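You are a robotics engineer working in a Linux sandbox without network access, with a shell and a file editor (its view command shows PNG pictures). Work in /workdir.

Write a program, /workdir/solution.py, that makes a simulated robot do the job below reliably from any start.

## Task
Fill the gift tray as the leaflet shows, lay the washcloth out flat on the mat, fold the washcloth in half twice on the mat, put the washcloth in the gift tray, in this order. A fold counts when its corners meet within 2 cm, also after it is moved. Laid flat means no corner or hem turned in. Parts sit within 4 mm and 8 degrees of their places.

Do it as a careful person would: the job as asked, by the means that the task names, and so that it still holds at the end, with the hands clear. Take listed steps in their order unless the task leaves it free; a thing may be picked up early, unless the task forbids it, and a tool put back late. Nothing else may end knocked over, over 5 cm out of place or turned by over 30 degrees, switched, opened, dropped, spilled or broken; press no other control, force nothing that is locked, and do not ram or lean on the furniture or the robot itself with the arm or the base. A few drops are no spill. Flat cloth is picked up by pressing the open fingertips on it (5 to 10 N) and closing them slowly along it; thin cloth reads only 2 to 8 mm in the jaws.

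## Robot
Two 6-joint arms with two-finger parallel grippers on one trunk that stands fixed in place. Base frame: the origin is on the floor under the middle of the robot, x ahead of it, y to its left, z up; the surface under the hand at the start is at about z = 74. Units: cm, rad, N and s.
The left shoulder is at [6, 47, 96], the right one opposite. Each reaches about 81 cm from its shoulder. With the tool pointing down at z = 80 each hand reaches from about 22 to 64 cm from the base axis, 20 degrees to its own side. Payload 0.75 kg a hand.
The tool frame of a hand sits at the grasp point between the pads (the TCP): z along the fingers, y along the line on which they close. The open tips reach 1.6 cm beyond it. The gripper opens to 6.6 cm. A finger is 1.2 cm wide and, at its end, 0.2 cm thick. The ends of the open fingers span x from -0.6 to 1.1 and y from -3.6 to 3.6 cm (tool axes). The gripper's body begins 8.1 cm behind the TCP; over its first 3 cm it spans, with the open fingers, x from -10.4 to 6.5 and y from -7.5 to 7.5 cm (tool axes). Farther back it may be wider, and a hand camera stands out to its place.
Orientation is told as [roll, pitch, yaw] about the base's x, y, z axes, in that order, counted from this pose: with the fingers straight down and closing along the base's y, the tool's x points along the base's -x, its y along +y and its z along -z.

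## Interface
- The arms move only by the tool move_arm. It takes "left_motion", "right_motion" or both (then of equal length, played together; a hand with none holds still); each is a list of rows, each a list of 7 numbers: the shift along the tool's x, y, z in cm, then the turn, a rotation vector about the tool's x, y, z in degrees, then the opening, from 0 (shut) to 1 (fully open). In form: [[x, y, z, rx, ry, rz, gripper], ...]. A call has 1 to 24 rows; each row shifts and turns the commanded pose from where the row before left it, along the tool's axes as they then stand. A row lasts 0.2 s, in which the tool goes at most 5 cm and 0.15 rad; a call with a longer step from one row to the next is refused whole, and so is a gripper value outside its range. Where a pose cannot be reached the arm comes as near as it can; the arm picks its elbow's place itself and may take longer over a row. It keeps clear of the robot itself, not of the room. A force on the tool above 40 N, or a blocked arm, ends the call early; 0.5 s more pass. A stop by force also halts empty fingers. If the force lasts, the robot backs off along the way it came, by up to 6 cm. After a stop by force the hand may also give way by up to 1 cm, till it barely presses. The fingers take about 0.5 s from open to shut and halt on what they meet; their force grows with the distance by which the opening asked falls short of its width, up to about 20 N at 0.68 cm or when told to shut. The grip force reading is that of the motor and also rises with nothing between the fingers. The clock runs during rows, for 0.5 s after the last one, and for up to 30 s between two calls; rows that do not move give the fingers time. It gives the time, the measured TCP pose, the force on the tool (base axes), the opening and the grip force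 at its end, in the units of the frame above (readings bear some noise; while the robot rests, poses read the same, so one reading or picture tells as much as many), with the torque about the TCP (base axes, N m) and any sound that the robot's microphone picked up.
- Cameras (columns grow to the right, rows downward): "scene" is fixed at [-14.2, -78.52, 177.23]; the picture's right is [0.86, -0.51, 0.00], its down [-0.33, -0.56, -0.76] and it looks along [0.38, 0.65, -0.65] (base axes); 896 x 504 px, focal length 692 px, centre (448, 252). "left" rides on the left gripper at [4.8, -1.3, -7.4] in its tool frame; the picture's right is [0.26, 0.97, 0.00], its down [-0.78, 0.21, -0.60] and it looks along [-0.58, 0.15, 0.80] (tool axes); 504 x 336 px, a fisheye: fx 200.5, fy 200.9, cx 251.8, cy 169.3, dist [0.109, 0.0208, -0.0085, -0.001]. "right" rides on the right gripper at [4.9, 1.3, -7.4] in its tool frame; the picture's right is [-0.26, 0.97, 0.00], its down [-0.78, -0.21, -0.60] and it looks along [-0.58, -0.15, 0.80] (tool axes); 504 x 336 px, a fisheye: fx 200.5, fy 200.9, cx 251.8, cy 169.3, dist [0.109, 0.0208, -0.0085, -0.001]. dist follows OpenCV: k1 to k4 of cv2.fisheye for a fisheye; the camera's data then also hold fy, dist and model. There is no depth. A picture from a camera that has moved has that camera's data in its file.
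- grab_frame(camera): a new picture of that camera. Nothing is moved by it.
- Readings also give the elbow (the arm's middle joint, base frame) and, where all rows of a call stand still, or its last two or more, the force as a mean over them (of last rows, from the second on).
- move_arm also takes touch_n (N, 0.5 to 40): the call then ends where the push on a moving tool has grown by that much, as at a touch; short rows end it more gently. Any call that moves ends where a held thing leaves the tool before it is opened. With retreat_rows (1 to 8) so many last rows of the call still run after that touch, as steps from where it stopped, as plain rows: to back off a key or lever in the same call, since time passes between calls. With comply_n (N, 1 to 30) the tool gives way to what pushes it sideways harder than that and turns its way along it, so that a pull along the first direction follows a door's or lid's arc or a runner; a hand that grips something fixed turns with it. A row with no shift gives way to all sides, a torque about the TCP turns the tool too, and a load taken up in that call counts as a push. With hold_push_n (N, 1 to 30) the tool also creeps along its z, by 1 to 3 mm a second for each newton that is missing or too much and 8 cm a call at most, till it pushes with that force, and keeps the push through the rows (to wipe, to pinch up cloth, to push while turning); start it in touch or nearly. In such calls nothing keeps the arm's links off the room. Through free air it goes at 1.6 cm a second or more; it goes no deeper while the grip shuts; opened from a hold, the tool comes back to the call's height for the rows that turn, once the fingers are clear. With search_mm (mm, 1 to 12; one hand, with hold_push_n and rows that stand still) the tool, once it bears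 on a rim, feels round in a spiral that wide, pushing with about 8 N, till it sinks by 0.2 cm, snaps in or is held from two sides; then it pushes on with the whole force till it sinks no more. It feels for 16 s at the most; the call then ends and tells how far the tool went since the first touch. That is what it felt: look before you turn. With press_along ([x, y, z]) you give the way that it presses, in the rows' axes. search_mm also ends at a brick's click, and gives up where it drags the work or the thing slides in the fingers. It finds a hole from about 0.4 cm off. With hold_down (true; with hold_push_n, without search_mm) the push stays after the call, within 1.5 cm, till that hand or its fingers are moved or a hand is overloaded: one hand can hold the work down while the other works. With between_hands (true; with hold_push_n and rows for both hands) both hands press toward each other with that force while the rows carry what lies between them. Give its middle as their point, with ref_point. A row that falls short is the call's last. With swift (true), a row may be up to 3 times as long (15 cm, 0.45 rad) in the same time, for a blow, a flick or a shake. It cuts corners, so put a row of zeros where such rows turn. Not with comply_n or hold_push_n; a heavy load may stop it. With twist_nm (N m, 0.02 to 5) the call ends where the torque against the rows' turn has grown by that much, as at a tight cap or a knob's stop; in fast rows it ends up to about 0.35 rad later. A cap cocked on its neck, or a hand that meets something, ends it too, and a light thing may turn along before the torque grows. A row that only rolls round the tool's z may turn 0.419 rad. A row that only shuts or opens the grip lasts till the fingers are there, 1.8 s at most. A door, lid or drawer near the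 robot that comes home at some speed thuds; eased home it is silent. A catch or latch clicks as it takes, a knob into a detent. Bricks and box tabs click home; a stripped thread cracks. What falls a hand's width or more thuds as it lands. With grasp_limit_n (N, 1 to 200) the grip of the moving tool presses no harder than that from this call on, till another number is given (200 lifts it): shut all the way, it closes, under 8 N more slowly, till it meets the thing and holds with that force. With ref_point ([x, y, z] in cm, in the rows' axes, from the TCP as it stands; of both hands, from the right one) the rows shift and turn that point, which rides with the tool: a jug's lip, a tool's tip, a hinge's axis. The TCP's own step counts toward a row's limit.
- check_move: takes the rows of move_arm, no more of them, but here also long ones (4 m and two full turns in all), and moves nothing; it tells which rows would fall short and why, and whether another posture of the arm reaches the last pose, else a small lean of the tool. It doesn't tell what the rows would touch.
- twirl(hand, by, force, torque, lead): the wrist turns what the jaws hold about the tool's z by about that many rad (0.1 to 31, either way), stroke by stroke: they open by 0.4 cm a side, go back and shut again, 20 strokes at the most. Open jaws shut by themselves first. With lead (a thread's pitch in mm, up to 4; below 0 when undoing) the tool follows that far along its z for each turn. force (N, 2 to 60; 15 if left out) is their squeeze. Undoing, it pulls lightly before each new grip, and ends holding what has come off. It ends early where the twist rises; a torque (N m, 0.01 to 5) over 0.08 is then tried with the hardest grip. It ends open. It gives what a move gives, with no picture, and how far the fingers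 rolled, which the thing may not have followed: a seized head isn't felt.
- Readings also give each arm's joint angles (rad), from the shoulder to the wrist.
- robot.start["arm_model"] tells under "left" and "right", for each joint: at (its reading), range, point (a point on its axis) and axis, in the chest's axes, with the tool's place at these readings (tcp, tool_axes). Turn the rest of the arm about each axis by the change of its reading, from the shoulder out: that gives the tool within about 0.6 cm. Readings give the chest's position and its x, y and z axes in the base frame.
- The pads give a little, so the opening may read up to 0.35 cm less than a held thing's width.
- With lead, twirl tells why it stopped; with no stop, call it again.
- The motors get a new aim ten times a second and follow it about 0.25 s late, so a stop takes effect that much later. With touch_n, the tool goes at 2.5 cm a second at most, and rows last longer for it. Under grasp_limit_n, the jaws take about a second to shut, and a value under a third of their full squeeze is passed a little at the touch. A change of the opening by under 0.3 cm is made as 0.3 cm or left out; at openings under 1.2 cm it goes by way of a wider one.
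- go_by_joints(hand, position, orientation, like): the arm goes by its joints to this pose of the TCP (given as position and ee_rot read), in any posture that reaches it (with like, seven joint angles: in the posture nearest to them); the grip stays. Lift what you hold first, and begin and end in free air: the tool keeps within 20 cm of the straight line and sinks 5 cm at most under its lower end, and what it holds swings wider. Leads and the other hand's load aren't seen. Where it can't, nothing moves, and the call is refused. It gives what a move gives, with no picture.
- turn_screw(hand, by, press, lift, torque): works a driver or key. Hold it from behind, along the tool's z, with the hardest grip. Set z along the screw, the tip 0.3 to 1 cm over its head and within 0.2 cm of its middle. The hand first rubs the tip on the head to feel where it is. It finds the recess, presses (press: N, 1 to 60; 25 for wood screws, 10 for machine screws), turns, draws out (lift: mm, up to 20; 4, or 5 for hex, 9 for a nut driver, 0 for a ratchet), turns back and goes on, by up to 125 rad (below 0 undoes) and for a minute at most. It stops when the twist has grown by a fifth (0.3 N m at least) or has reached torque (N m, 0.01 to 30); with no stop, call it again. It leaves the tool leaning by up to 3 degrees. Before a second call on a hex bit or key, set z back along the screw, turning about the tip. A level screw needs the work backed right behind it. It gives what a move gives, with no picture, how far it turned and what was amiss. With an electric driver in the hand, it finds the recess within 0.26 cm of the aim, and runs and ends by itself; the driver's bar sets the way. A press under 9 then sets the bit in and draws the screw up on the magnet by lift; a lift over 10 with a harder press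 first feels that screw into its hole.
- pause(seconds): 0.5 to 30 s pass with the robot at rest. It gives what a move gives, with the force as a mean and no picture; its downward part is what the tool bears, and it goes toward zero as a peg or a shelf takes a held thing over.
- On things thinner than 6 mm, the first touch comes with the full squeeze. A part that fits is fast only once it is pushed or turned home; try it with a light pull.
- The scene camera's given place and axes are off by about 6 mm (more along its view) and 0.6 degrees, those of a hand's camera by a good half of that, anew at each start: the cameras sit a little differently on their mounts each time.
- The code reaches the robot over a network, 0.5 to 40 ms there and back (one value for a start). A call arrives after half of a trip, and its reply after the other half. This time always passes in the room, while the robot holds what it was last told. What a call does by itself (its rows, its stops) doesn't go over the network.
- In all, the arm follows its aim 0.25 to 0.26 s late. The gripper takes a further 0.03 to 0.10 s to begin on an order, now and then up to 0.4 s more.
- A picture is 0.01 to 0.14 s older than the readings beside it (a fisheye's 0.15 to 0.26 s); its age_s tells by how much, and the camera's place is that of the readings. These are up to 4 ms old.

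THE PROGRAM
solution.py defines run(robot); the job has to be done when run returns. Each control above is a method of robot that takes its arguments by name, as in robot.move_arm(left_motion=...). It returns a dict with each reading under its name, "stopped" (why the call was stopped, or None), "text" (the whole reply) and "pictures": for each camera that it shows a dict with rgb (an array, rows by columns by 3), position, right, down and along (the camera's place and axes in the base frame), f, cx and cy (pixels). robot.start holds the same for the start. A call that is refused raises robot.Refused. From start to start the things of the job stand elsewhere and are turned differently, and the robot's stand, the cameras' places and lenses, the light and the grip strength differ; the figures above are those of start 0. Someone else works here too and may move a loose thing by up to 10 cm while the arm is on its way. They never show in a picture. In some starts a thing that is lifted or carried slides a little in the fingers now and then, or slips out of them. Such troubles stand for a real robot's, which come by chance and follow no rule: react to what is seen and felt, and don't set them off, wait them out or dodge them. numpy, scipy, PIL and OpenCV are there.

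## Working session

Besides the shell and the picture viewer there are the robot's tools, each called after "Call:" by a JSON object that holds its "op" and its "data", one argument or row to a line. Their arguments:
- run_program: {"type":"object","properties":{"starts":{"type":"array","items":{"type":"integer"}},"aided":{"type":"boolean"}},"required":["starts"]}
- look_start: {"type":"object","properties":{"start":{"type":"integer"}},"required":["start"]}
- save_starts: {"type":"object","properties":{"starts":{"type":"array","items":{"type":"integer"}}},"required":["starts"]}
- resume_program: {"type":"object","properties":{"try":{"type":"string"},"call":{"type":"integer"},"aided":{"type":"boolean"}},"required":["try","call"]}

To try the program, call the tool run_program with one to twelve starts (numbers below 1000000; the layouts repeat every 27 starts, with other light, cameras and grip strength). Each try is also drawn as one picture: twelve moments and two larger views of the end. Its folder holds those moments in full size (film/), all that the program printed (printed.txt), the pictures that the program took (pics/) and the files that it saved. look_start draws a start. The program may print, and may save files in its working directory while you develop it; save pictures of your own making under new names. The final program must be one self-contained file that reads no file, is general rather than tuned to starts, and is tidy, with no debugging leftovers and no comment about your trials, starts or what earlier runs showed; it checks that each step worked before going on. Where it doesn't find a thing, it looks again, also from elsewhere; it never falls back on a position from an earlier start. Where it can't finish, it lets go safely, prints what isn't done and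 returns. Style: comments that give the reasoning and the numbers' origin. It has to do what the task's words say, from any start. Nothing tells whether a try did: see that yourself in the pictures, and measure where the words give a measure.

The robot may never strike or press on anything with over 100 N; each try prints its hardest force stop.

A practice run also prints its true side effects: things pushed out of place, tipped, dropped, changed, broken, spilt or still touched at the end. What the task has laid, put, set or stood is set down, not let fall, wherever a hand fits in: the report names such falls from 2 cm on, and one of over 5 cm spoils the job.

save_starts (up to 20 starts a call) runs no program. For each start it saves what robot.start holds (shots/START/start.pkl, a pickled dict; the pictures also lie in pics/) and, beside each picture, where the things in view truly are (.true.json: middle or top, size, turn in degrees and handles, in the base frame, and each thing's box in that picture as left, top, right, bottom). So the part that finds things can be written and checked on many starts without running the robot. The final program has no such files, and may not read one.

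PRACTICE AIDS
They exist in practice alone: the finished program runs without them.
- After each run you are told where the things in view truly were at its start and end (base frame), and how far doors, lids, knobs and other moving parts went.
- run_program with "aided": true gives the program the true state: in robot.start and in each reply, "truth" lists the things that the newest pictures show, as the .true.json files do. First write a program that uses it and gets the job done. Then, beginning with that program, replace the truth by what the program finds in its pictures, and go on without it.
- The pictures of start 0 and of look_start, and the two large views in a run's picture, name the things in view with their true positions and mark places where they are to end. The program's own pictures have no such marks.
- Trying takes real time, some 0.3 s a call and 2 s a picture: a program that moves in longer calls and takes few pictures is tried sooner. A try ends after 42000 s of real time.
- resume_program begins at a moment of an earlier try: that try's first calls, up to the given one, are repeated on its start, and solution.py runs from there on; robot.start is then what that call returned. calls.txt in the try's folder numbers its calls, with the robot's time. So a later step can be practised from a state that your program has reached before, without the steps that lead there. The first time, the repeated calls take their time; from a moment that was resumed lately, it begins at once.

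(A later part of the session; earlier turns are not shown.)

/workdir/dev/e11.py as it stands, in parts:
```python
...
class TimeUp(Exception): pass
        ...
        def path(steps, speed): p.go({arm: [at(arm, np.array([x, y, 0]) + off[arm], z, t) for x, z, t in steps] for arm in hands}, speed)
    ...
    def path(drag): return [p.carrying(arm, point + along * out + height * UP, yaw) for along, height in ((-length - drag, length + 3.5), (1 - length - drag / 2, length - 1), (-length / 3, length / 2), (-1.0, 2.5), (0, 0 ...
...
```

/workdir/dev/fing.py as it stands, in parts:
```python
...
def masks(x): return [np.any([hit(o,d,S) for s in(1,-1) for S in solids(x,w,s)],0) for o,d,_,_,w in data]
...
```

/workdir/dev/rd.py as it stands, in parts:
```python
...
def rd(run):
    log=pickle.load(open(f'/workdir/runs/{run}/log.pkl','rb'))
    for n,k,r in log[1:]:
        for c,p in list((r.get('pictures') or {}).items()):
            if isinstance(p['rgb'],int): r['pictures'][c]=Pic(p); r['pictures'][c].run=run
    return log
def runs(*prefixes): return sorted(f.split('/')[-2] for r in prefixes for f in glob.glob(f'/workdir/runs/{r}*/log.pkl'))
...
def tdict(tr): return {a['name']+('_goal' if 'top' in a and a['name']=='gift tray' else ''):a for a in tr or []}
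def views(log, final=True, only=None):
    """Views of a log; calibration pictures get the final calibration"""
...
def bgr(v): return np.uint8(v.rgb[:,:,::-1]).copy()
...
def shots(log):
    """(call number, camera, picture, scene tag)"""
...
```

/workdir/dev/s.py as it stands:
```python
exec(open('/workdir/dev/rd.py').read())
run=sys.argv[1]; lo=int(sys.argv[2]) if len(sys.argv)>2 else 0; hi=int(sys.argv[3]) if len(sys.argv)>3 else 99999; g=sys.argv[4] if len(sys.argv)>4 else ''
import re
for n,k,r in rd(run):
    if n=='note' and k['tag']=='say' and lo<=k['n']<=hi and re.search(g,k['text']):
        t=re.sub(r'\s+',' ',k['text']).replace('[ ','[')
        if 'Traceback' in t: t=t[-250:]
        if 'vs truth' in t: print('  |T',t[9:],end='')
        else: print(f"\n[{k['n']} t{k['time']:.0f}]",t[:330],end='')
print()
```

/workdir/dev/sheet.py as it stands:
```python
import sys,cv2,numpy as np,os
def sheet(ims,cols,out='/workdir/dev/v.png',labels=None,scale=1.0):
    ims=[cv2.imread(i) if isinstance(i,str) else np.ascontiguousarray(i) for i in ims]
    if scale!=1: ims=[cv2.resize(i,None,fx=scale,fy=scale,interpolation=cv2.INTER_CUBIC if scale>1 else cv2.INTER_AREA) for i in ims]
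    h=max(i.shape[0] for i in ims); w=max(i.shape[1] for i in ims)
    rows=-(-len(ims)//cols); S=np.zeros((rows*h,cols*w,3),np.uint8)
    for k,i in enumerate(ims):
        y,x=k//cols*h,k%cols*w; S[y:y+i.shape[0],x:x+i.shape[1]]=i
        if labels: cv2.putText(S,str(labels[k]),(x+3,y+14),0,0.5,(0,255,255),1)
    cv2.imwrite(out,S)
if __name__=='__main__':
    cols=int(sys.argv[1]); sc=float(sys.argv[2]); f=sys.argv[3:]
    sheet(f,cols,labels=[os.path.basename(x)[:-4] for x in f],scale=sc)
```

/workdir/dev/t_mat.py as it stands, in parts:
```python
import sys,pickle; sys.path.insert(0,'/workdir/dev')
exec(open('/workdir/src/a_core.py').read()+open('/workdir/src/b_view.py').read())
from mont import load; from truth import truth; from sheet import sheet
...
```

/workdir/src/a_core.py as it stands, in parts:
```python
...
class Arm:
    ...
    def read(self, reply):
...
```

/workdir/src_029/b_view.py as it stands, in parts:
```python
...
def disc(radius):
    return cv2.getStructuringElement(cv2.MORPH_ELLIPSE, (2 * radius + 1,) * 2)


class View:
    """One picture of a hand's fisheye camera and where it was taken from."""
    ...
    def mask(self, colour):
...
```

```bash
cd /workdir; cat > dev/t_j.py <<'E'
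"""Estimator: odds against the truth"""
import sys; sys.path.insert(0,'/workdir/dev')
from rd import *
def f(v): return '('+','.join(f'{x:4.1f}' for x in v)+')'
def gap(C): return cdist(C[:,:2],C[:,:2]).max()
for run in runs(*sys.argv[1:]):
    log=rd(run); I=None; fl=[]
    for n,k,r in log:
        if n!='note' or k['tag']!='state': continue
        if k['name']=='FLAT': print(run[-3:],'FLAT',k['open'],'h',(k['C'][:,2]-74.2).round(1), 'sides',np.sort(cdist(k['C'][:,:2],k['C'][:,:2])[np.triu_indices(4,1)])[:4].round(1))
        if k['name']=='inspect': I=k
        if k['name']=='judge' and max(k['stages'])>=2:
            C=k['C'][I['order']][[1,2,3,0]]; P=(C-I['point'])@I['axes']
            print('   ',run[-3:],f"t{k['time']:.0f}",k['stages'],f"odds {k['odds']:.2f} misfit {k['misfit']:.1f} gap {gap(C):.2f} n{len(I['sights'])}",*[f(p) for p in P])
E
python3 dev/t_j.py 029 | cut -c1-200; python3 dev/t_e18.py 029 2>&1 | cut -c1-210 | tail -70
```

```text
409 FLAT 1.0 h [0.7 0.8 0.3 0.3] sides [28.9 29.1 29.4 29.7]
    409 t748 [2] odds 0.03 misfit 15.6 gap 2.91 n5 (-0.7,-1.1, 0.3) (-0.2,-0.9, 0.8) (-1.9,-0.1, 1.3) (-3.1,-1.0, 2.9)
    409 t811 [2, 3] odds 0.09 misfit 27.7 gap 3.40 n3 (-0.4,-1.6, 0.6) (-0.3,-1.1, 1.0) (-1.9,-0.2, 0.9) (-3.3, 0.3, 2.6)
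409 FLAT 1.0 h [0.6 1.3 0.8 0.3] sides [29.1 29.1 29.1 29.7]
412 FLAT 1.0 h [0.4 0.3 0.3 1.5] sides [28.6 28.7 29.2 29.8]
    412 t1095 [2] odds 0.12 misfit 10.8 gap 2.62 n5 (-1.6,-0.5, 0.5) (-0.1,-1.9, 0.4) (-1.2,-0.2, 1.0) (-2.0,-0.1, 2.0)
    412 t1170 [2, 3] odds 0.29 misfit 25.8 gap 2.79 n5 (-1.1,-2.7, 0.3) ( 0.1,-1.6, 1.0) (-0.6,-0.5, 0.7) (-2.1,-0.1, 1.9)
414 FLAT 1.0 h [0.3 1.5 0.5 0.3] sides [28.9 29.1 29.5 29.8]
    414 t580 [2] odds 0.46 misfit 10.4 gap 3.89 n5 (-1.1,-1.9, 0.3) (-1.0,-0.5, 0.7) (-0.3,-0.1, 1.0) (-1.4,-3.8, 2.2)
    414 t656 [2, 3] odds 0.17 misfit 19.7 gap 3.30 n5 (-0.4,-2.5, 0.3) (-0.8,-0.4, 0.3) (-0.2,-0.1, 0.7) (-1.5,-3.2, 2.4)
414 FLAT 1.0 h [1.  0.3 0.3 1.5] sides [28.8 29.3 29.4 29.7]
414 FLAT 1.0 h [0.4 1.5 0.6 0.5] sides [28.8 29.2 29.5 29.6]
414 FLAT 1.0 h [0.5 0.3 0.4 1.5] sides [28.5 29.1 29.4 29.7]
417 FLAT 1.0 h [1.3 0.4 0.7 0.7] sides [28.9 29.2 29.5 29.6]
420 FLAT 1.0 h [0.3 1.8 0.4 0.6] sides [28.7 28.8 29.5 29.8]
    420 t683 [2] odds 0.14 misfit 12.6 gap 3.62 n5 (-3.0,-2.4, 0.2) (-0.3,-1.5, 1.4) (-0.2,-0.1, 1.8) (-1.5,-0.3, 2.5)
    420 t755 [2, 3] odds 0.21 misfit 15.4 gap 2.25 n4 (-1.4,-1.0, 0.3) (-0.3,-1.6, 0.6) (-0.3,-0.1, 0.5) (-2.0,-0.2, 1.4)
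420 FLAT 1.0 h [0.7 0.5 0.3 2.1] sides [28.4 28.6 29.2 29.6]
422 FLAT 1.0 h [0.3 1.2 0.6 0.4] sides [28.8 29.2 29.3 29.4]
    422 t748 [2] odds 0.69 misfit 7.3 gap 2.90 n5 (-0.6,-0.1, 0.3) (-0.0,-0.0, 0.7) (-0.3,-1.2, 1.4) (-1.9,-2.3, 2.5)
422 FLAT 1.0 h [0.7 1.5 0.7 0.4] sides [28.7 28.8 29.6 29.7]
    422 t1160 [1, 0, 2] odds 0.72 misfit 15.7 gap 2.28 n5 (-2.3,-0.0, 0.3) (-1.8,-0.4, 0.9) (-0.2,-0.9, 1.3) (-1.3,-1.5, 2.6)
    422 t1270 [1, 0, 2, 3] odds 0.18 misfit 61.6 gap 3.19 n5 (-3.3, 0.1, 0.3) (-2.3, 0.1, 0.6) (-0.2,-0.2, 0.3) (-0.9,-0.3, 1.9)
423 FLAT 0.98 h [0.3 0.3 1.3 1.8] sides [28.2 28.3 28.9 28.9]
425 FLAT 0.98 h [1.  0.3 0.6 0.9] sides [28.4 28.6 29.  29.1]
    425 t1103 [2] odds 0.68 misfit 9.6 gap 13.65 n4 (-1.4,-2.3, 0.3) (-0.0,-1.5, 1.8) (-5.4, 1.1, 3.1) (-10.6,-10.2, 4.0)
431 FLAT 1.0 h [0.4 1.8 0.3 0.8] sides [28.6 29.  29.4 29.9]
    431 t704 [2] odds 0.81 misfit 5.6 gap 3.42 n5 (-1.4,-3.3, 1.0) (-0.9,-0.0, 0.3) (-0.5, 0.1, 1.1) (-0.4,-1.4, 3.5)
    431 t770 [2, 3] odds 0.87 misfit 38.9 gap 2.90 n3 (-1.8,-3.0, 1.0) (-1.8,-0.1, 0.3) (-0.7,-0.3, 1.1) (-0.4,-2.2, 3.3)
431 FLAT 1.0 h [0.3 1.3 0.4 0.7] sides [28.9 29.1 29.2 29.6]
431 FLAT 1.0 h [0.3 1.6 0.4 0.4] sides [28.3 28.9 29.2 29.9]
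409 0 real w1.59 1.22 l27 t  57 2.91->3.40 | ( 0.51, 0.18) ( 1.23, 0.96) (-2.03, 0.47) d (-0.37, 0.37) ( 0.19,-1.38) (-0.24, 0.79) 
409 0 NQ00 w1.44 1.18 l27 t   2 1.73->1.48 | ( 0.38,-0.32) ( 0.67, 1.26) (-1.19, 0.27) d ( 0.19,-0.03) (-0.45, 0.12) ( 0.23,-0.33) 
409 1 DP00 w0.89 0.00 l26 t   4 1.48->1.58 | ( 0.57,-0.35) ( 0.22, 1.39) (-0.96,-0.07) d ( 0.20, 0.12) ( 0.04,-0.42) ( 0.08, 0.57) UNDONE
409 2 FQ11 w1.18 1.07 l27 t -17 1.58->2.16 | ( 0.77,-0.23) ( 0.26, 0.97) (-0.88, 0.50) d ( 0.47,-0.00) ( 0.59, 0.16) (-0.22, 0.16) 
409 3 CP11 w1.18 1.11 l26 t   9 2.16->2.47 | ( 1.24,-0.23) ( 0.85, 1.13) (-1.10, 0.65) d ( 0.04,-0.60) ( 0.06,-0.45) (-0.08, 0.22) 
409 4 NP00 w1.29 1.07 l26 t   8 2.47->1.75 | ( 1.28,-0.83) ( 0.91, 0.68) (-1.18, 0.87) d ( 0.18,-0.12) (-0.75, 0.31) ( 1.17,-0.92) 
409 5 DQ00 w1.00 0.96 l28 t -10 1.75->2.56 | ( 1.47,-0.95) ( 0.16, 0.99) (-0.01,-0.05) d ( 0.56,-0.62) (-0.26,-1.09) ( 0.34, 1.00) 
409 6 FP11 w1.07 1.00 l27 t  -7 2.56->2.60 | ( 2.02,-1.57) (-0.10,-0.10) ( 0.34, 0.96) d ( 0.25, 0.48) ( 0.28, 0.23) (-0.62, 0.67) 
409 7 CQ10 w0.89 0.00 l28 t   3 2.60->3.13 | ( 2.28,-1.09) ( 0.18, 0.13) (-0.28, 1.63) d (-0.18,-0.04) ( 0.23,-0.29) (-0.09, 0.40) UNDONE
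412 0 DQ01 w1.03 0.91 l26 t  -6 1.62->2.06 | ( 0.73,-0.56) ( 0.66, 0.83) (-0.83, 0.66) d ( 0.26,-0.60) (-0.18,-0.66) ( 0.31, 0.48) 
412 1 FP01 w1.61 1.20 l25 t   9 2.06->2.62 | ( 0.99,-1.17) ( 0.48, 0.17) (-0.53, 1.13) d ( 0.40,-0.24) ( 0.32,-0.38) (-0.17,-0.03) 
412 2 real w1.42 1.23 l26 t 177 2.62->2.79 | ( 1.39,-1.41) ( 0.80,-0.21) (-0.69, 1.10) d (-0.13, 2.46) ( 0.62,-0.34) (-0.03, 0.77) 
414 0 real w1.25 1.03 l27 t -28 3.89->3.30 | ( 0.17, 1.40) ( 1.12, 3.72) ( 0.22,-0.75) d (-0.46, 0.73) ( 0.29,-0.74) (-0.50, 0.53) 
414 0 FP00 w1.22 0.95 l26 t -10 1.80->1.92 | ( 0.49,-0.41) ( 1.03, 1.48) ( 0.04,-0.65) d (-0.18, 1.67) ( 0.03,-0.50) (-0.09, 1.35) 
414 1 CQ01 w1.25 1.10 l27 t  18 1.92->5.40 | ( 0.31, 1.26) ( 1.06, 0.98) (-0.06, 0.70) d ( 4.43,-2.69) (-0.14,-0.91) ( 2.55,-0.92) 
414 0 NP10 w1.41 1.14 l26 t -11 1.80->1.99 | ( 0.60, 0.06) ( 1.13, 0.72) ( 0.44,-1.36) d ( 0.44,-0.37) ( 0.26,-0.50) (-0.86, 0.19) 
414 1 DQ10 w1.06 0.99 l22 t  -1 1.99->2.61 | ( 1.04,-0.31) ( 1.40, 0.22) (-0.42,-1.18) d ( 0.07,-0.17) (-0.10,-0.00) ( 1.24,-0.35) 
414 2 FQ00 w1.25 1.06 l26 t  10 2.61->3.24 | ( 1.10,-0.48) ( 1.30, 0.22) ( 0.81,-1.52) d ( 0.47, 0.11) ( 0.28,-0.58) (-0.20,-0.51) 
417 0 NQ01 w1.29 1.17 l27 t  11 1.46->0.92 | ( 0.32,-0.49) ( 0.99, 0.43) (-0.76, 0.33) d ( 0.24, 0.20) (-0.51,-0.00) ( 0.42, 0.08) 
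417 1 DP00 w1.02 0.96 l26 t -10 0.92->1.72 | ( 0.56,-0.29) ( 0.48, 0.43) (-0.34, 0.41) d ( 0.25, 0.01) ( 0.63,-0.71) (-0.13, 0.28) 
417 2 FQ10 w1.26 1.17 l27 t  -8 1.72->1.79 | ( 0.81,-0.28) ( 1.11,-0.28) (-0.46, 0.69) d ( 0.18,-0.17) ( 0.14, 0.07) (-0.13,-0.48) 
417 3 CP11 w1.35 1.14 l26 t   5 1.79->1.77 | ( 0.98,-0.45) ( 1.25,-0.21) (-0.59, 0.21) d ( 0.27,-0.16) (-0.04, 0.20) ( 0.08,-0.15) 
420 0 CP00 w1.44 1.26 l26 t   2 1.71->2.13 | ( 0.42,-0.69) ( 1.49, 0.25) (-0.66, 0.33) d ( 0.38,-0.81) ( 0.01,-0.44) ( 0.21, 0.22) 
420 1 NQ01 w1.15 1.04 l23 t   5 2.13->2.38 | ( 0.81,-1.50) ( 1.50,-0.19) (-0.45, 0.55) d ( 0.17, 2.42) (-0.10, 0.18) (-0.05, 1.25) 
420 2 DP11 w1.07 1.00 l29 t -16 2.38->3.62 | ( 0.98, 0.92) ( 1.40,-0.01) (-0.51, 1.80) d ( 1.70,-0.07) (-0.13, 0.28) ( 1.32,-0.05) 
420 3 real w1.63 1.48 l30 t -57 3.62->2.25 | ( 2.68, 0.86) ( 1.27, 0.26) ( 0.81, 1.75) d (-1.55,-1.52) ( 0.44,-0.29) (-1.05,-0.58) 
420 0 FQ11 w1.26 1.18 l27 t   2 1.79->2.22 | ( 0.61,-0.59) ( 1.30, 0.21) ( 0.66,-0.59) d ( 0.18,-0.02) ( 0.30,-0.44) (-0.07,-0.32) 
420 1 CQ00 w1.41 1.22 l27 t  -5 2.22->2.12 | ( 0.79,-0.61) ( 1.60,-0.23) ( 0.58,-0.91) d (-0.16, 0.16) ( 0.25,-0.34) (-0.22, 0.03) 
420 2 NP01 w1.15 1.11 l28 t  19 2.12->2.51 | ( 0.63,-0.46) ( 1.84,-0.57) ( 0.36,-0.88) d ( 0.48,-0.04) (-0.85, 0.42) ( 0.96, 0.38) 
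420 3 DQ10 w1.04 0.93 l29 t -27 2.51->2.50 | ( 1.11,-0.50) ( 0.99,-0.15) ( 1.32,-0.50) d ( 0.29, 1.11) ( 0.10,-0.63) (-0.10, 1.02) 
420 4 FP10 w1.41 1.22 l27 t  -2 2.50->2.41 | ( 1.40, 0.61) ( 1.09,-0.78) ( 1.22, 0.52) d ( 0.05,-0.25) ( 0.15,-0.04) (-0.19, 0.10) 
420 5 CP00 w1.52 1.29 l26 t  16 2.41->2.16 | ( 1.45, 0.37) ( 1.24,-0.82) ( 1.03, 0.62) d (-0.17,-0.80) (-0.06, 0.09) (-0.18,-0.59) 
420 6 NQ00 w1.33 1.18 l25 t   9 2.16->3.11 | ( 1.29,-0.43) ( 1.18,-0.73) ( 0.85, 0.03) d ( 1.01, 0.23) (-0.17, 0.14) ( 0.51,-0.37) 
422 0 NQ11 w1.26 1.15 l33 t   1 1.75->2.13 | ( 0.38, 0.15) ( 1.50, 0.89) ( 0.32,-0.97) d ( 0.09, 0.11) (-0.07, 0.68) ( 0.04, 0.00) 
422 1 DP11 w0.71 0.00 l33 t   0 2.13->2.90 | ( 0.47, 0.25) ( 1.44, 1.57) ( 0.36,-0.97) d ( 0.12,-0.19) ( 0.05,-0.40) (-1.08,-0.72) UNDONE
422 2 real w1.22 1.13 l35 t 142 2.90->1.82 | ( 0.60, 0.07) ( 1.48, 1.17) (-0.72,-1.69) d ( 0.89,-0.01) (-0.27, 0.02) ( 0.99, 0.84) 
422 0 real w1.22 1.09 l31 t 154 2.15->3.19 | ( 0.55,-0.55) ( 1.30, 0.02) ( 1.06,-0.56) d ( 0.49, 0.36) (-0.58,-0.05) ( 1.10,-0.31) 
425 0 real w1.27 1.08 l27 t -43 13.65->13.45 | ( 1.18, 1.06) ( 2.50,12.21) (-6.48,-4.19) d (-1.54,-1.02) ( 2.32,-0.98) (-0.37, 0.20) 
431 0 CP10 w1.22 1.15 l26 t  -3 2.33->1.80 | ( 0.90, 0.09) ( 0.13, 2.00) ( 0.58,-1.16) d (-0.46, 1.34) ( 0.30,-0.38) (-0.17, 0.88) 
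431 1 NQ10 w1.15 0.91 l27 t -11 1.80->2.35 | ( 0.44, 1.42) ( 0.43, 1.62) ( 0.41,-0.28) d (-0.69, 0.88) ( 0.36, 0.22) (-0.74, 0.56) 
431 2 DP00 w1.08 0.98 l23 t   5 2.35->2.06 | (-0.25, 2.31) ( 0.79, 1.84) (-0.33, 0.28) d ( 1.26,-0.94) (-0.89,-0.44) ( 1.27,-0.14) 
431 3 FQ01 w1.15 1.08 l27 t   5 2.06->3.42 | ( 1.01, 1.36) (-0.11, 1.40) ( 0.94, 0.14) d (-0.72, 1.86) (-0.09, 0.09) (-0.30, 0.85) 
431 4 real w1.30 1.25 l27 t -59 3.42->2.90 | ( 0.29, 3.23) (-0.20, 1.49) ( 0.64, 0.99) d ( 0.07,-0.37) ( 0.09, 0.48) ( 0.66,-0.88) 
431 0 CQ11 w1.15 1.10 l27 t  -4 1.35->2.83 | ( 0.94,-0.96) ( 1.18, 0.45) ( 0.07,-0.40) d ( 0.86,-0.64) ( 0.25,-0.68) ( 0.53,-0.44) 
431 1 NP11 w1.15 1.01 l26 t  -1 2.83->2.70 | ( 1.80,-1.60) ( 1.44,-0.23) ( 0.60,-0.84) d ( 0.04, 0.04) (-0.18, 0.61) (-0.17,-0.42) 
431 2 DQ01 w0.91 0.00 l26 t   1 2.70->2.12 | ( 1.83,-1.56) ( 1.26, 0.38) ( 0.43,-1.25) d (-0.59, 0.51) (-0.07,-0.22) ( 0.04, 0.41) UNDONE
431 3 FP01 w1.13 1.01 l26 t   7 2.12->2.98 | ( 1.25,-1.05) ( 1.19, 0.16) ( 0.46,-0.85) d ( 0.07,-0.94) ( 0.01,-0.25) ( 0.19,-0.40) 
431 4 CP10 w1.22 1.01 l26 t  -3 2.98->3.55 | ( 1.31,-1.99) ( 1.20,-0.09) ( 0.66,-1.25) d ( 0.62,-0.20) ( 0.02,-0.24) ( 0.22,-0.05) 
431 0 NQ11 w1.15 1.08 l27 t   0 1.32->1.61 | ( 0.18, 0.21) ( 1.28, 0.30) ( 0.32,-0.88) d ( 0.19, 0.21) ( 0.02,-0.31) ( 0.45, 0.58) 
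431 1 DP00 w0.74 0.00 l28 t  -4 1.61->2.78 | ( 0.37, 0.43) ( 1.30,-0.01) ( 0.77,-0.30) d (-2.55,-2.15) ( 0.03,-0.11) (-0.08, 0.75) UNDONE
431 2 FQ01 w1.18 1.15 l28 t   6 2.78->1.68 | (-2.18,-1.72) ( 1.33,-0.12) ( 0.69, 0.45) d ( 1.47, 2.10) ( 0.28,-0.34) (-0.43,-0.89) 
431 3 CQ11 w1.15 1.10 l28 t  -7 1.68->1.92 | (-0.71, 0.38) ( 1.61,-0.45) ( 0.26,-0.44) d (-0.32, 0.48) ( 0.14, 0.20) (-0.00, 0.03) 
431 4 NP11 w1.37 1.15 l27 t   3 1.92->1.75 | (-1.03, 0.86) ( 1.75,-0.25) ( 0.26,-0.42) d ( 0.04, 0.15) (-0.25, 0.29) ( 0.15, 0.35) 
431 5 DQ00 w0.98 0.89 l28 t  -3 1.75->1.90 | (-1.00, 1.01) ( 1.50, 0.04) ( 0.41,-0.06) d (-0.01, 0.35) ( 0.36,-0.37) (-0.08, 0.57) 
431 6 FP01 w1.08 1.01 l26 t  -1 1.90->2.95 | (-1.01, 1.37) ( 1.87,-0.34) ( 0.33, 0.50) d (-0.04, 0.80) ( 0.10, 0.03) (-0.61, 0.62) 
431 7 CP10 w1.03 0.94 l26 t  -2 2.95->2.30 | (-1.05, 2.16) ( 1.97,-0.30) (-0.28, 1.12) d ( 0.26,-0.68) ( 0.01, 0.06) ( 0.03,-0.35) 
```

```bash
cd /workdir; python3 dev/s.py 029_start417 740 999 '.' | cut -c1-230 | tail -32; cat dev/t_pics.py; cat dev/rd.py | head -80
```

```text
exec(open('/workdir/dev/rd.py').read())
log=rd(sys.argv[1]); ns=[int(a) for a in sys.argv[2:]]
S=[s for s in shots(log) if s[0] in ns]
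sheet([s[2]['rgb'][:,:,::-1] for s in S],2 if len(S)<5 else 3,labels=[str(s[0]) for s in S],scale=1.0)
import sys,pickle,glob; sys.path.insert(0,'/workdir/dev')
import os,time
SRC=sorted(glob.glob('/workdir/src/[a-y]_*.py'))
exec(''.join(open(f).read() for f in SRC))
from sheet import sheet
np.set_printoptions(precision=2,suppress=True,linewidth=200)
import functools
@functools.lru_cache(2)
def _chunk(run,k): return pickle.load(open(f'/workdir/runs/{run}/pics_{k}.pkl','rb'))
class Pic(dict):
    def __getitem__(s,key):
        v=dict.__getitem__(s,key)
        return cv2.imdecode(_chunk(s.run,v//70)[v%70],cv2.IMREAD_UNCHANGED) if key=='rgb' else v
def rd(run):
    log=pickle.load(open(f'/workdir/runs/{run}/log.pkl','rb'))
    for n,k,r in log[1:]:
        for c,p in list((r.get('pictures') or {}).items()):
            if isinstance(p['rgb'],int): r['pictures'][c]=Pic(p); r['pictures'][c].run=run
    return log
def runs(*prefixes): return sorted(f.split('/')[-2] for r in prefixes for f in glob.glob(f'/workdir/runs/{r}*/log.pkl'))
def calls(log): return [e for e in log if e[0] not in ('note','start')]
def tdict(tr): return {a['name']+('_goal' if 'top' in a and a['name']=='gift tray' else ''):a for a in tr or []}
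def views(log, final=True, only=None):
    """Views of a log; calibration pictures get the final calibration"""
    st=log[0][2]; arms={h:Arm(h,st) for h in ('left','right')}; out=[]; tr=tdict(st.get('truth'))
    cal=[k for n,k,r in log if n=='note' and k['tag']=='cal']
    for n,k,r in log:
        if r.get('truth'): tr={**tr,**tdict(r['truth'])}
        if n=='grab_frame': pic=r['pictures'][k['camera']]
        if n=='note' and k['tag']=='view' and (only is None or k['n'] in only):
            a=arms[k['arm']]; a.q=k['q']; a.errors=k['errors']; a.mounts=k['mounts']; a.width=k['width']
            if final and cal and k['n']<=cal[0]['n']: a.errors=cal[0]['errors'][a.name]; a.mounts=cal[0]['mounts'][a.name]
            v=View(pic,a.tool@a.mount(),a); v.balance(k['colour']); v.truth=tr; v.n=k['n']; v.width=a.width; out.append(v)
    return out
def bgr(v): return np.uint8(v.rgb[:,:,::-1]).copy()
def TPv(v,name): a=v.truth[name]; return upright(*a['centre'],a.get('yaw',0))
def rectify(v,F,xr,yr,res,z=0):
    X,Y=np.meshgrid(np.arange(xr[0],xr[1],res),np.arange(yr[1],yr[0],-res))
    uv=v.project(apply(F,np.stack([X,Y,np.full_like(X,z)],-1))).astype(np.float32)
    return cv2.remap(bgr(v),uv[...,0],uv[...,1],cv2.INTER_CUBIC)
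def says(run, grep=''):
    for n,k,r in rd(run):
        if n=='note' and k['tag']=='say' and grep in k['text']: print(f"[{k['n']} t{k['time']:.0f}]",k['text'])
def shots(log):
    """(call number, camera, picture, scene tag)"""
    out=[]; n=0
    for i,(nm,k,r) in enumerate(log):
        if nm in('note','start'): continue
        n+=1
        if nm=='grab_frame':
            nx=log[i+1][1] if i+1<len(log) else {}
            out.append((n,k['camera'],r['pictures'][k['camera']],nx.get('name','')))
    return out
def crop(p,P,half=130):
    C=inv(camera_pose(p)); c=apply(C,P); u=np.array([p['cx'],p['cy']])+p['f']*c[:2]/c[2]; h=int(half*140/c[2])
    im=cv2.getRectSubPix(np.ascontiguousarray(p['rgb'][:,:,::-1]),(3*h,2*h),tuple(map(float,u))); return cv2.resize(im,(504,336),interpolation=cv2.INTER_CUBIC)
def film(run,lo=0,hi=9999,cams=('scene','left','right'),cols=5,scale=0.75,P=(40,0,85),half=130,out='/workdir/dev/v.png',show=True):
    S=[s for s in shots(rd(run)) if lo<=s[0]<=hi and s[1] in cams]
    ims=[crop(p,P,half) if c=='scene' else p['rgb'][:,:,::-1] for n,c,p,t in S]; lab=[f'{run[-2:]} {n} {c[0]} {t}' for n,c,p,t in S]
    if show: sheet(ims,cols,labels=lab,scale=scale,out=out)
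    return ims,lab
TN={'tray':'gift tray','insert':'wooden insert','candle':'lavender candle','bottle':'bath salts bottle','lip balm':'lip balm','soap':'honey soap','card':'gift card','card rest':'card rest'}
SHAPES=[TRAY,INSERT,CANDLE,BOTTLE,BALM,SOAP,CARD,REST]
def calG(log):
    cal=[k for n,k,r in log if n=='note' and k['tag']=='cal'][0]
    for n,k,r in log:
        t=tdict(r.get('truth'))
        if 'mat' in t: return cal['mat']@inv(upright(*t['mat']['top'],0))
def truepose(tr,sh,G):
    a=tr[TN[sh.name]]; return G@upright(*a['centre'],a['yaw'])@pose((0,0,-a['size'][2]/2))
```

```bash
cd /workdir; ls runs | grep 029; python3 dev/s.py 029_start417 530 9999 '.' | cut -c1-230 | tail -32; cat dev/s.py
```

```text
029_start409
029_start412
029_start414
029_start417
029_start420
029_start422
029_start423
029_start425
029_start431

[540 t776] size [15.12 15.28] 176 86.0
[540 t776] LOST Lost('the washcloth is not folded in half')
[544 t778] pair 0.0
[544 t778] one hand left [34.43 3.73] 0.87
[548 t786] tip moved [-0.15 0.61] [107. 93.]
[552 t795] pinch left off [0.37 -0.17 0.03] F [-1.3 3.1 10.3] w 0.45 lean 0
[553 t798] STOP stopped in row 11 (left hand): the held thing left the tool; the commanded pose is now the measured one
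[553 t798] LOST Lost('a hand was stopped on its way')
[591 t830] rt('FLAT'); self.late = True ~~~~~~~^^^^^^ File "solution.py", line 2526, in spread outline = self.find_cloth() File "solution.py", line 2247, in find_cloth raise Trouble("the washcloth was not found") <run_path>.Troubl
exec(open('/workdir/dev/rd.py').read())
run=sys.argv[1]; lo=int(sys.argv[2]) if len(sys.argv)>2 else 0; hi=int(sys.argv[3]) if len(sys.argv)>3 else 99999; g=sys.argv[4] if len(sys.argv)>4 else ''
import re
for n,k,r in rd(run):
    if n=='note' and k['tag']=='say' and lo<=k['n']<=hi and re.search(g,k['text']):
        t=re.sub(r'\s+',' ',k['text']).replace('[ ','[')
        if 'Traceback' in t: t=t[-250:]
        if 'vs truth' in t: print('  |T',t[9:],end='')
        else: print(f"\n[{k['n']} t{k['time']:.0f}]",t[:330],end='')
print()
```

```bash
cd /workdir; python3 - <<'E'
exec(open('/workdir/dev/rd.py').read())
log=rd('029_start417'); S=[s for s in shots(log) if s[0]>=535]; print([s[0] for s in S])
sheet([s[2]['rgb'][:,:,::-1] for s in S[:16]],4,labels=[str(s[0]) for s in S[:16]],scale=0.75)
n=0
for nm,k,r in log[1:]:
    if nm=='note':
        if k['tag']=='outline' and k['n']>553: print(k['n'],'outline',len(k['points']),k['real'].mean(),k['points'].min(0),k['points'].max(0))
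        continue
    n+=1
    if 551<=n<=566 and nm=='move_arm': print(n,np.round(r['left_position']),r['left_gripper_width'],np.round(r['right_position']),tdict(r.get('truth')).get('washcloth',{}).get('centre'))
E
```

```text
[539, 540, 543, 544, 548, 558, 559, 562, 563, 566, 567, 570, 571, 574, 575, 578, 579, 582, 583, 586, 587, 590, 591]
551 [38.  3. 77.] 3.99 [ 30. -37. 103.] [39.8, -3.1, 75.4]
552 [38.  3. 77.] 0.45 [ 30. -37. 103.] [39.4, -2.7, 75.4]
553 [ 37.   3. 100.] 0.0 [ 30. -37. 103.] [37.5, 1.3, 75.9]
554 [ 37.   3. 100.] 3.0 [ 30. -37. 103.] [37.5, 1.3, 75.9]
555 [ 37.   3. 110.] 3.0 [ 30. -37. 103.] [37.5, 1.3, 75.9]
556 [ 33.  17. 104.] 6.6 [ 33. -12. 104.] [37.5, 1.3, 75.9]
559 outline 277 1.0 [29.78 -6.05 74.45] [47.66  2.81 74.45]
560 [ 25.  33. 103.] 6.6 [ 25. -30. 104.] [37.5, 1.3, 75.9]
564 [ 36.  32. 104.] 6.6 [ 37. -30. 104.] [37.5, 1.3, 75.9]
575 outline 273 1.0 [29.46 -6.08 74.45] [47.58  3.15 74.45]
591 outline 276 1.0 [29.56 -6.09 74.45] [47.57  2.89 74.45]
```

View /workdir/dev/v.png

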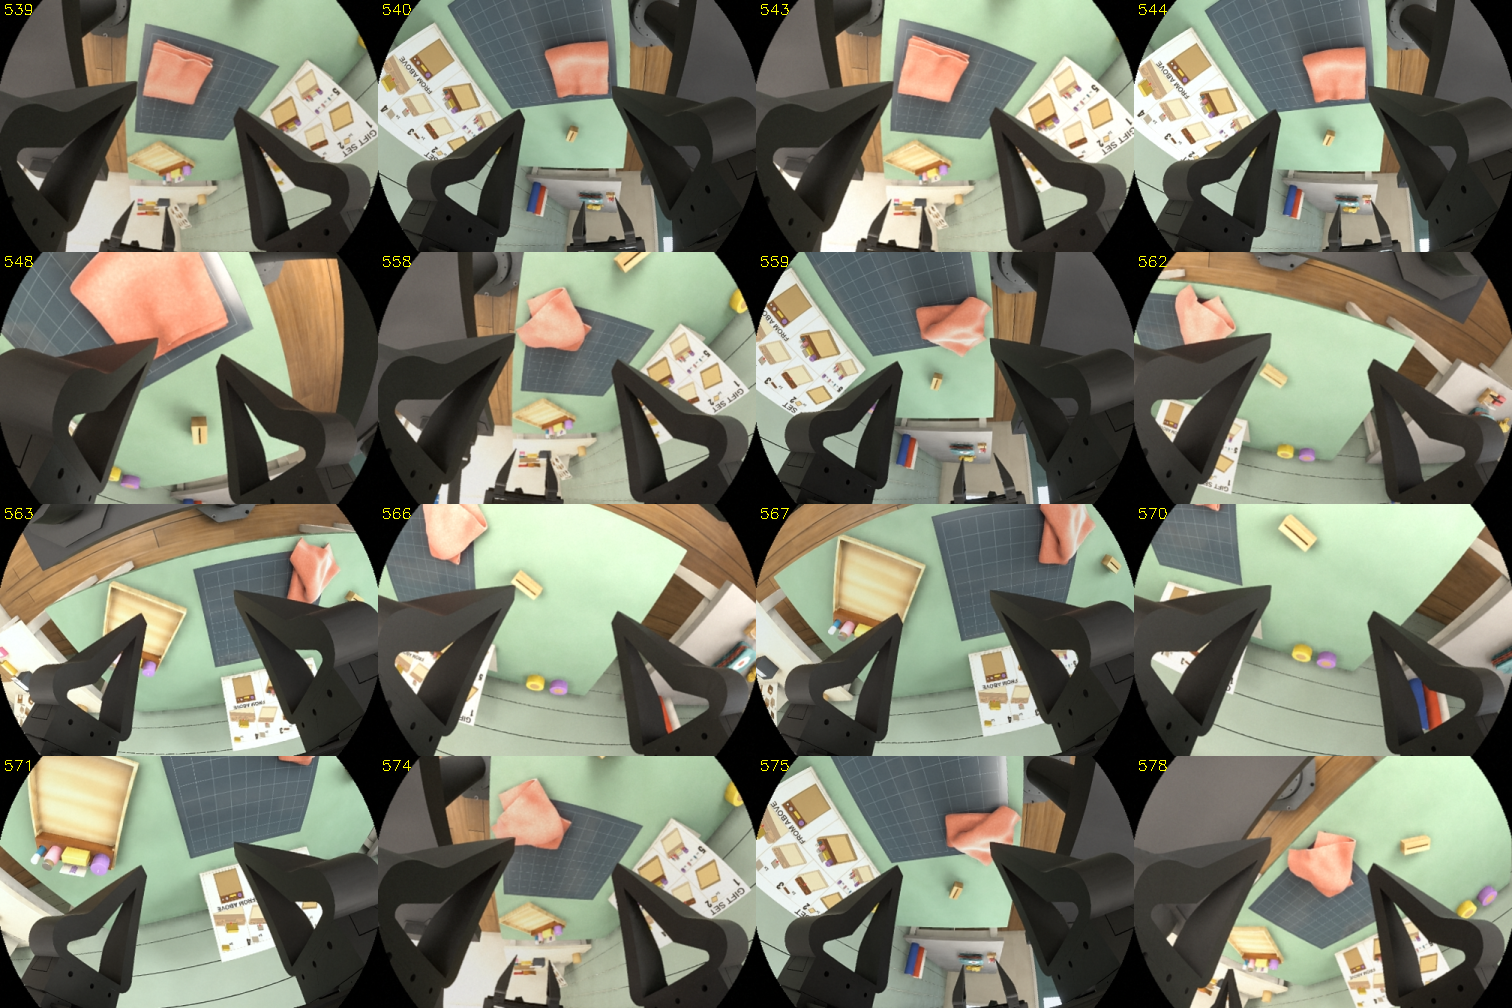

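```bash
cd /workdir; grep -n "def mask" -B3 -A48 src/b_view.py; grep -n "cloth" src/b_view.py src/c_shapes.py src/e_bench.py | head -20; python3 - <<'E'
exec(open('/workdir/dev/rd.py').read())
ims=[];lab=[]
for run,ns in (('029_start417',(539,540,558,559)),('029_start422',range(536,543)),('029_start431',range(524,530))):
    log=rd(run)
    for v in views(log,only=list(ns)):
        m=v.mask('cloth'); ys,xs=np.nonzero(m>0.5); cx,cy=np.median(xs),np.median(ys)
        a=cv2.getRectSubPix(bgr(v),(180,180),(float(cx),float(cy))); b=cv2.getRectSubPix(np.uint8(255*m),(180,180),(float(cx),float(cy)))
        ims.append(np.hstack([a,cv2.cvtColor(b,cv2.COLOR_GRAY2BGR)])); lab.append(f'{run[-3:]} {v.n}')
sheet(ims,4,labels=lab,scale=1.0)
E
```

```text
110-        self.hue, self.chroma, self.light = np.degrees(np.arctan2(blue, red)), np.hypot(red, blue), logs[..., 1]
111-        self.masks = {}
112-
113:    def mask(self, colour):
114-        if colour not in self.masks:
115-            hue, spread, weakest, strongest, darkest, lightest = COLOURS[colour]
116-            fits = (np.abs(wrap(self.hue - hue)) <= spread) & (self.chroma >= weakest) & (self.chroma < strongest)
117-            fits = fits.any(0) & (self.light > darkest) & (self.light < lightest)
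118-            if colour == "white":   # where red has clipped, pale wood differs from white only in blue
119-                fits = np.where(self.smooth[..., 0] > 250, self.smooth[..., 2] > 248, fits)
120-            self.masks[colour] = fits & self.clear
121-        return self.masks[colour]
122-
123-    def moved_to(self, tool):
124-        """This picture's frame at another pose of the hand, to foresee what it would show."""
125-        view = copy.copy(self)
126-        view.tool, view.camera = tool, tool @ self.arm.mount()
127-        return view
128-
129-
130-# Hue and its spread, then the ranges of chroma and of light (log, against the
131-# table), measured on the things in bright and dim light.
132-COLOURS = {
133-    "table": (-146, 30, 0.11, 0.4, -0.75, 9),
134-    "mat": (140, 35, 0.05, 0.4, -9, -0.2),
135-    "cloth": (-18, 14, 0.24, 9, -1.5, 9),
136-    "walnut": (-43, 10, 0.26, 9, -1.9, 0),
137-    "wood": (-67, 15, 0.1, 0.5, -1.0, 9),
138-    "any wood": (-57, 25, 0.1, 9, -1.9, 9),   # the tray with the insert in it
139-    "yellow": (-86, 16, 0.36, 9, -0.8, 9),
140-    "purple": (58, 16, 0.18, 9, -1.2, 9),
141-    "pink": (15, 18, 0.13, 9, -0.8, 9),
142-    "blue": (160, 16, 0.25, 9, -0.9, 9),
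143-    "white": (0, 180, 0, 0.1, -0.35, 9),
144-}
145-
146-
147-# ---------------------------------------------------------------------------
148-# Fitting shapes to the edges in pictures
149-# ---------------------------------------------------------------------------
150-
151-def polyline(corners, spacing=0.25, closed=True):
152-    """Points along a polygon, each with its tangent, clear of the corners."""
153-    corners = np.array(corners, float)
154-    ends = np.roll(corners, -1, axis=0) if closed else corners[1:]
155-    parts = []
156-    for a, b in zip(corners, ends):
157-        count = max(2, int(norm(b - a) / spacing))
158-        shares = (np.arange(count) + 0.75) / (count + 0.5)
159-        parts.append(np.c_[a + shares[:, None] * (b - a), np.tile(unit(b - a), (count, 1))])
160-    return np.vstack(parts)
161-
src/b_view.py:135:    "cloth": (-18, 14, 0.24, 9, -1.5, 9),
src/e_bench.py:111:        self.cloth_points = np.zeros((0, 3))
src/e_bench.py:120:        """Whether a hand holds a thing, or up to four layers of cloth."""
src/e_bench.py:163:        points = np.vstack([self.obstacles(*load), self.cloth_points])
```

View /workdir/dev/v.png

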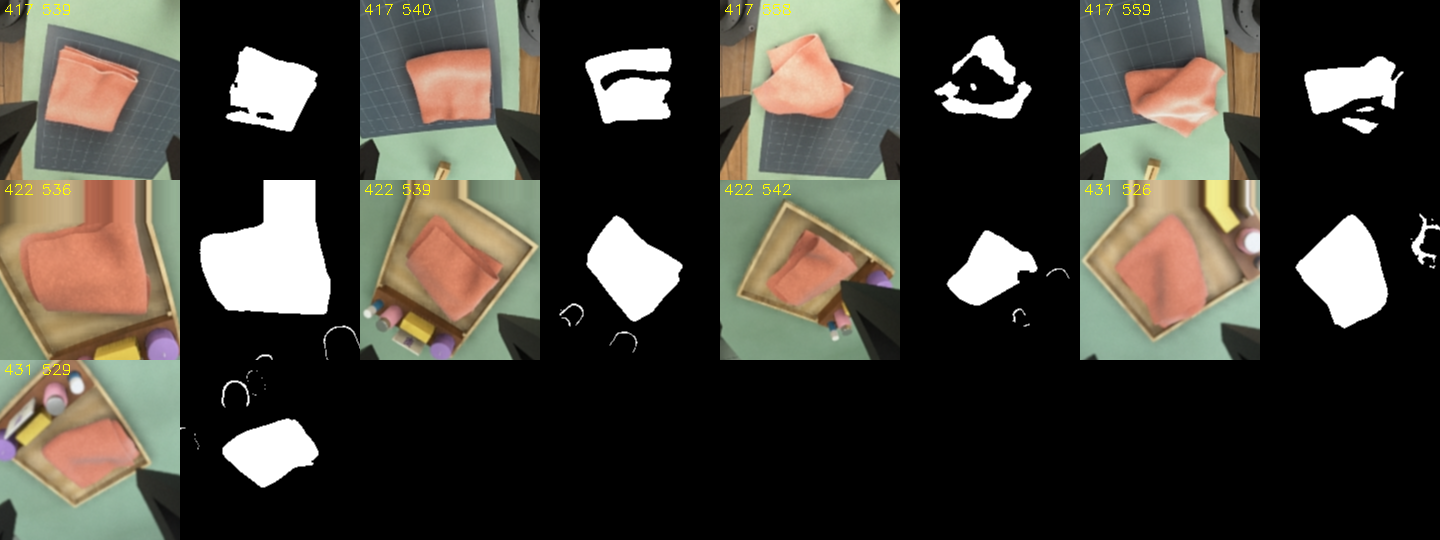

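```bash
cd /workdir; sed -n 60,112p src/b_view.py; python3 - <<'E'
exec(open('/workdir/dev/rd.py').read())
log=rd('029_start417')
for v in views(log,only=[539,540,558,559,575]):
    m=np.uint8(v.mask('cloth')); ys,xs=np.nonzero(m); c=np.median(xs),np.median(ys); k=np.hypot(xs-c[0],ys-c[1])<60
    hull=np.zeros_like(m); cv2.fillConvexPoly(hull,cv2.convexHull(np.c_[xs[k],ys[k]].astype(np.int32)),1)
    miss=(cv2.erode(hull,disc(6))>0)&(m==0)
    for nm,sel in (('miss',miss),('hit',m>0)):
        if sel.sum(): print(v.n,nm,sel.sum(),'hue',np.percentile(v.hue[0][sel],(2,20,50,80,98)).round(),np.percentile(v.hue[-1][sel],(2,50,98)).round(),'chroma',np.percentile(v.chroma[0][sel],(2,20,50,98)),'light',np.percentile(v.light[sel],(2,50,98)),'rgb',np.median(v.smooth[sel],0).round())
E
```

```text
        self.lens = (norm(self.pixels - self.centre) < 245) & (self.pixels[..., 1] < rows - 45)
        self.clear = self.lens & ~self.fingers

    @property
    def eye(self):
        return self.camera[:3, 3]

    def own_rays(self, pixels):
        flat = (np.asarray(pixels, float) - self.centre) / self.focal
        bent = angle = np.maximum(norm(flat), 1e-9)
        for _ in range(10):
            angle = bent / np.polyval(self.bend, np.minimum(angle, 1.4) ** 2)
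        return np.concatenate([flat * (np.sin(angle) / bent)[..., None], np.cos(angle)[..., None]], -1)

    def rays(self, pixels):
        return self.own_rays(pixels) @ self.camera[:3, :3].T

    def project(self, points):
        local = apply(inv(self.camera), points)
        off_axis = np.maximum(norm(local[..., :2]), 1e-9)
        angle = np.arctan2(off_axis, local[..., 2])
        bent = angle * np.polyval(self.bend, np.minimum(angle, 1.4) ** 2)
        return self.centre + self.focal * local[..., :2] * (bent / off_axis)[..., None]

    def on_level(self, pixels, z):
        """Where the pixels' rays meet the height z (far off if they never do)."""
        rays = self.rays(pixels)
        return self.eye + rays * ((z - self.eye[2]) / np.minimum(rays[..., 2], -1e-3))[..., None]

    def at(self, image, points):
        return sample(image, self.project(points))

    def find_table_colour(self):
        """The table is the commonest bright hue within the arms' reach."""
        floor = self.on_level(self.pixels, TABLE)
        near = self.clear & (np.abs(floor[..., 0] - 42) < 22) & (np.abs(floor[..., 1]) < 60)
        colours = cv2.blur(self.rgb, (5, 5))[near] + 1
        colours = colours[colours[:, 1] > 1.04 * colours[:, 0]]
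        greenness = colours[:, 1] ** 2 / (colours[:, 0] * colours[:, 2])
        return np.median(colours[greenness > np.percentile(greenness, 90) ** 0.7], axis=0)

    def balance(self, table_colour):
        """Takes out the camera's cast by the table's colour. In logs of red/green and
        blue/green, grey then lies at (0.18, 0.12) and each colour on a ray from it."""
        self.smooth = cv2.GaussianBlur(self.rgb, (0, 0), 0.8)
        logs = np.log((self.smooth + 2) / (table_colour + 2))
        red, blue = logs[..., 0] - logs[..., 1] - 0.18, logs[..., 2] - logs[..., 1] - 0.12
        # In a bright picture red is the first to clip; it may then be up to 30 % higher.
        clipped = (self.smooth[..., 0] > 250) & (self.smooth[..., 2] < 225)
        red = red + np.log([1.0, 1.15, 1.3], dtype=np.float32)[:, None, None] * clipped
        self.hue, self.chroma, self.light = np.degrees(np.arctan2(blue, red)), np.hypot(red, blue), logs[..., 1]
        self.masks = {}

539 miss 170 hue [-32. -31. -30. -29. -28.] [-32. -30. -28.] chroma [0.2  0.23 0.23 0.24] light [-0.26 -0.25 -0.22] rgb [226. 176. 147.]
539 hit 5108 hue [-29. -26. -24. -22. -15.] [-29. -24. -15.] chroma [0.25 0.29 0.34 0.54] light [-0.75 -0.37 -0.27] rgb [226. 155. 127.]
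540 miss 614 hue [-27. -25. -24. -23. -22.] [-27. -24. -22.] chroma [0.15 0.17 0.19 0.24] light [-0.16 -0.12 -0.07] rgb [223. 184. 160.]
540 hit 4973 hue [-25. -23. -22. -20.  -9.] [-25. -22.  -9.] chroma [0.25 0.31 0.38 0.9 ] light [-1.19 -0.34 -0.17] rgb [220. 146. 120.]
558 miss 2015 hue [-42. -36. -33. -30. -28.] [-42. -33. -28.] chroma [0.12 0.16 0.19 0.24] light [-0.2  -0.15 -0.07] rgb [241. 194. 164.]
558 hit 2842 hue [-29. -26. -23. -20. -13.] [-29. -23. -13.] chroma [0.24 0.27 0.31 0.53] light [-0.72 -0.29 -0.2 ] rgb [239. 170. 140.]
559 miss 867 hue [-29. -25. -23. -18.   2.] [-29. -23.   2.] chroma [0.02 0.08 0.14 0.24] light [-0.14 -0.04  0.08] rgb [230. 199. 177.]
559 hit 4322 hue [-25. -23. -22. -20. -11.] [-25. -22. -11.] chroma [0.25 0.34 0.47 0.92] light [-1.2  -0.46 -0.15] rgb [212. 130. 102.]
575 miss 959 hue [-45. -27. -24. -19.   3.] [-45. -24.   3.] chroma [0.02 0.07 0.14 0.29] light [-1.38 -0.04  0.11] rgb [234. 199. 177.]
575 hit 4208 hue [-25. -23. -22. -20.  -9.] [-25. -22.  -9.] chroma [0.25 0.36 0.48 0.91] light [-1.2  -0.44 -0.14] rgb [216. 132. 101.]
```

```bash
cd /workdir; grep -n "def disc" -A4 src/*.py; grep -n "def entry" -A22 src/*.py; grep -n "def known" -A6 src/*.py; grep -n "mask(\"cloth\")" src/*.py; python3 - <<'E'
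import re
p='/workdir/src/b_view.py'; s=open(p).read()
s=s.replace('''            self.masks[colour] = fits & self.clear
        return self.masks[colour]
''','''            self.masks[colour] = (self.with_sheen(fits) if colour == "cloth" else fits) & self.clear
        return self.masks[colour]

    def with_sheen(self, cloth):
        """Adds the pale patches that a lamp leaves on the cloth, but not its blurred rim."""
        pale = (np.abs(self.hue[0] + 22) < 22) & (self.chroma[0] > 0.06) & (self.light > -0.45) & ~cloth
        pale, solid = (cv2.morphologyEx(np.uint8(image), cv2.MORPH_OPEN, disc(size)) for image, size in ((pale, 2), (cloth, 3)))
        joined = cv2.morphologyEx(pale | solid, cv2.MORPH_CLOSE, disc(3))
        labels = cv2.connectedComponents(joined)[1]
        return cloth | np.isin(labels, labels[solid > 0]) & (cv2.dilate(pale, disc(3)) > 0)
''')
open(p,'w').write(s)
E
cat > dev/t_sheen.py <<'E'
exec(open('/workdir/dev/rd.py').read())
ims=[];lab=[];R=[]
new=View.with_sheen
for run in runs(*sys.argv[1:]):
    log=rd(run); ns=[k['n'] for n,k,r in log if n=='note' and k['tag']=='view']; V=[]
    for v in views(log,only=set(ns[::7])|({539,540,558,559} if '417' in run else set())):
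        View.with_sheen=lambda s,c:c; a=v.mask('cloth').copy(); v.masks={}; View.with_sheen=new; b=v.mask('cloth'); d=b&~a
        if d.sum()>60:
            ys,xs=np.nonzero(d); im=bgr(v); im2=im.copy(); im2[d]=(255,0,0); c=(float(np.median(xs)),float(np.median(ys)))
            R.append((d.sum(),np.hstack([cv2.getRectSubPix(x,(150,150),c) for x in (im,im2)]),f'{run[-3:]} {v.n} {d.sum()}'))
        v.rgb=None
    print(run,len(ns[::7]),len(R),flush=True)
R=sorted(R,key=lambda r:-r[0])[:30]; sheet([r[1] for r in R],5,labels=[r[2] for r in R],scale=1.0)
E
time python3 dev/t_sheen.py 029 028
```

```text
src/b_view.py:37:def disc(radius):
src/b_view.py-38-    return cv2.getStructuringElement(cv2.MORPH_ELLIPSE, (2 * radius + 1,) * 2)
src/b_view.py-39-
src/b_view.py-40-
src/b_view.py-41-class View:
src/b_view.py:21:def entry(origin, directions, solid):
src/b_view.py-22-    """How far rays go till they enter a convex solid (inf where they miss it)."""
src/b_view.py-23-    rate = directions @ solid[:, :3].T
src/b_view.py-24-    t = (solid[:, 3] - solid[:, :3] @ origin) / np.where(np.abs(rate) < 1e-9, 1e-9, rate)
src/b_view.py-25-    near, far = np.where(rate < 0, t, 0).max(-1), np.where(rate >= 0, t, np.inf).min(-1)
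src/b_view.py-26-    return np.where(near < far, near, np.inf)
src/b_view.py-27-
src/b_view.py-28-
src/b_view.py-29-def sample(image, pixels):
src/b_view.py-30-    """Bilinear values at an array of (column, row); zero outside the image."""
src/b_view.py-31-    flat = np.float32(pixels).reshape(-1, 2)
src/b_view.py-32-    padded = np.pad(flat, ((0, -len(flat) % 1024 + 1024), (0, 0))).reshape(-1, 1024, 2)
src/b_view.py-33-    values = cv2.remap(np.float32(image), padded, None, cv2.INTER_LINEAR)
src/b_view.py-34-    return values.reshape(-1, *image.shape[2:])[:len(flat)].reshape(pixels.shape[:-1] + image.shape[2:])
src/b_view.py-35-
src/b_view.py-36-
src/b_view.py-37-def disc(radius):
src/b_view.py-38-    return cv2.getStructuringElement(cv2.MORPH_ELLIPSE, (2 * radius + 1,) * 2)
src/b_view.py-39-
src/b_view.py-40-
src/b_view.py-41-class View:
src/b_view.py-42-    """One picture of a hand's fisheye camera and where it was taken from."""
src/b_view.py-43-
src/e_bench.py:113:    def known(self, *but):
src/e_bench.py-114-        return [thing for thing in self.things.values() if thing.offset is not None and thing not in but]
src/e_bench.py-115-
src/e_bench.py-116-    def load(self, arm):
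src/e_bench.py-117-        return [thing for thing in self.known() if thing.rides_on(arm)]
src/e_bench.py-118-
src/e_bench.py-119-    def busy(self, arm):
src/g_outline.py:17:                       (lambda view: view.clear, lambda view: view.mask("cloth")))
src/g_outline.py:39:        cloth = np.where(shown, [view.at(view.mask("cloth"), grid) for view in views], 1.0).min(0)
src/j_job.py:90:        ground, clear = view.mask("table") | view.mask("mat"), view.clear & ~view.mask("cloth")
028_start382 23 2
028_start385 23 4
028_start387 23 4
028_start390 23 4
028_start393 22 4
028_start395 22 5
028_start396 23 7
028_start398 22 8
028_start404 23 10
029_start409 21 10
029_start412 24 11
029_start414 26 12
029_start417 17 22
029_start420 21 24
029_start422 25 26
029_start423 29 34
029_start425 25 34
029_start431 21 35
real	0m37.660s
user	0m36.261s
sys	0m1.543s
```

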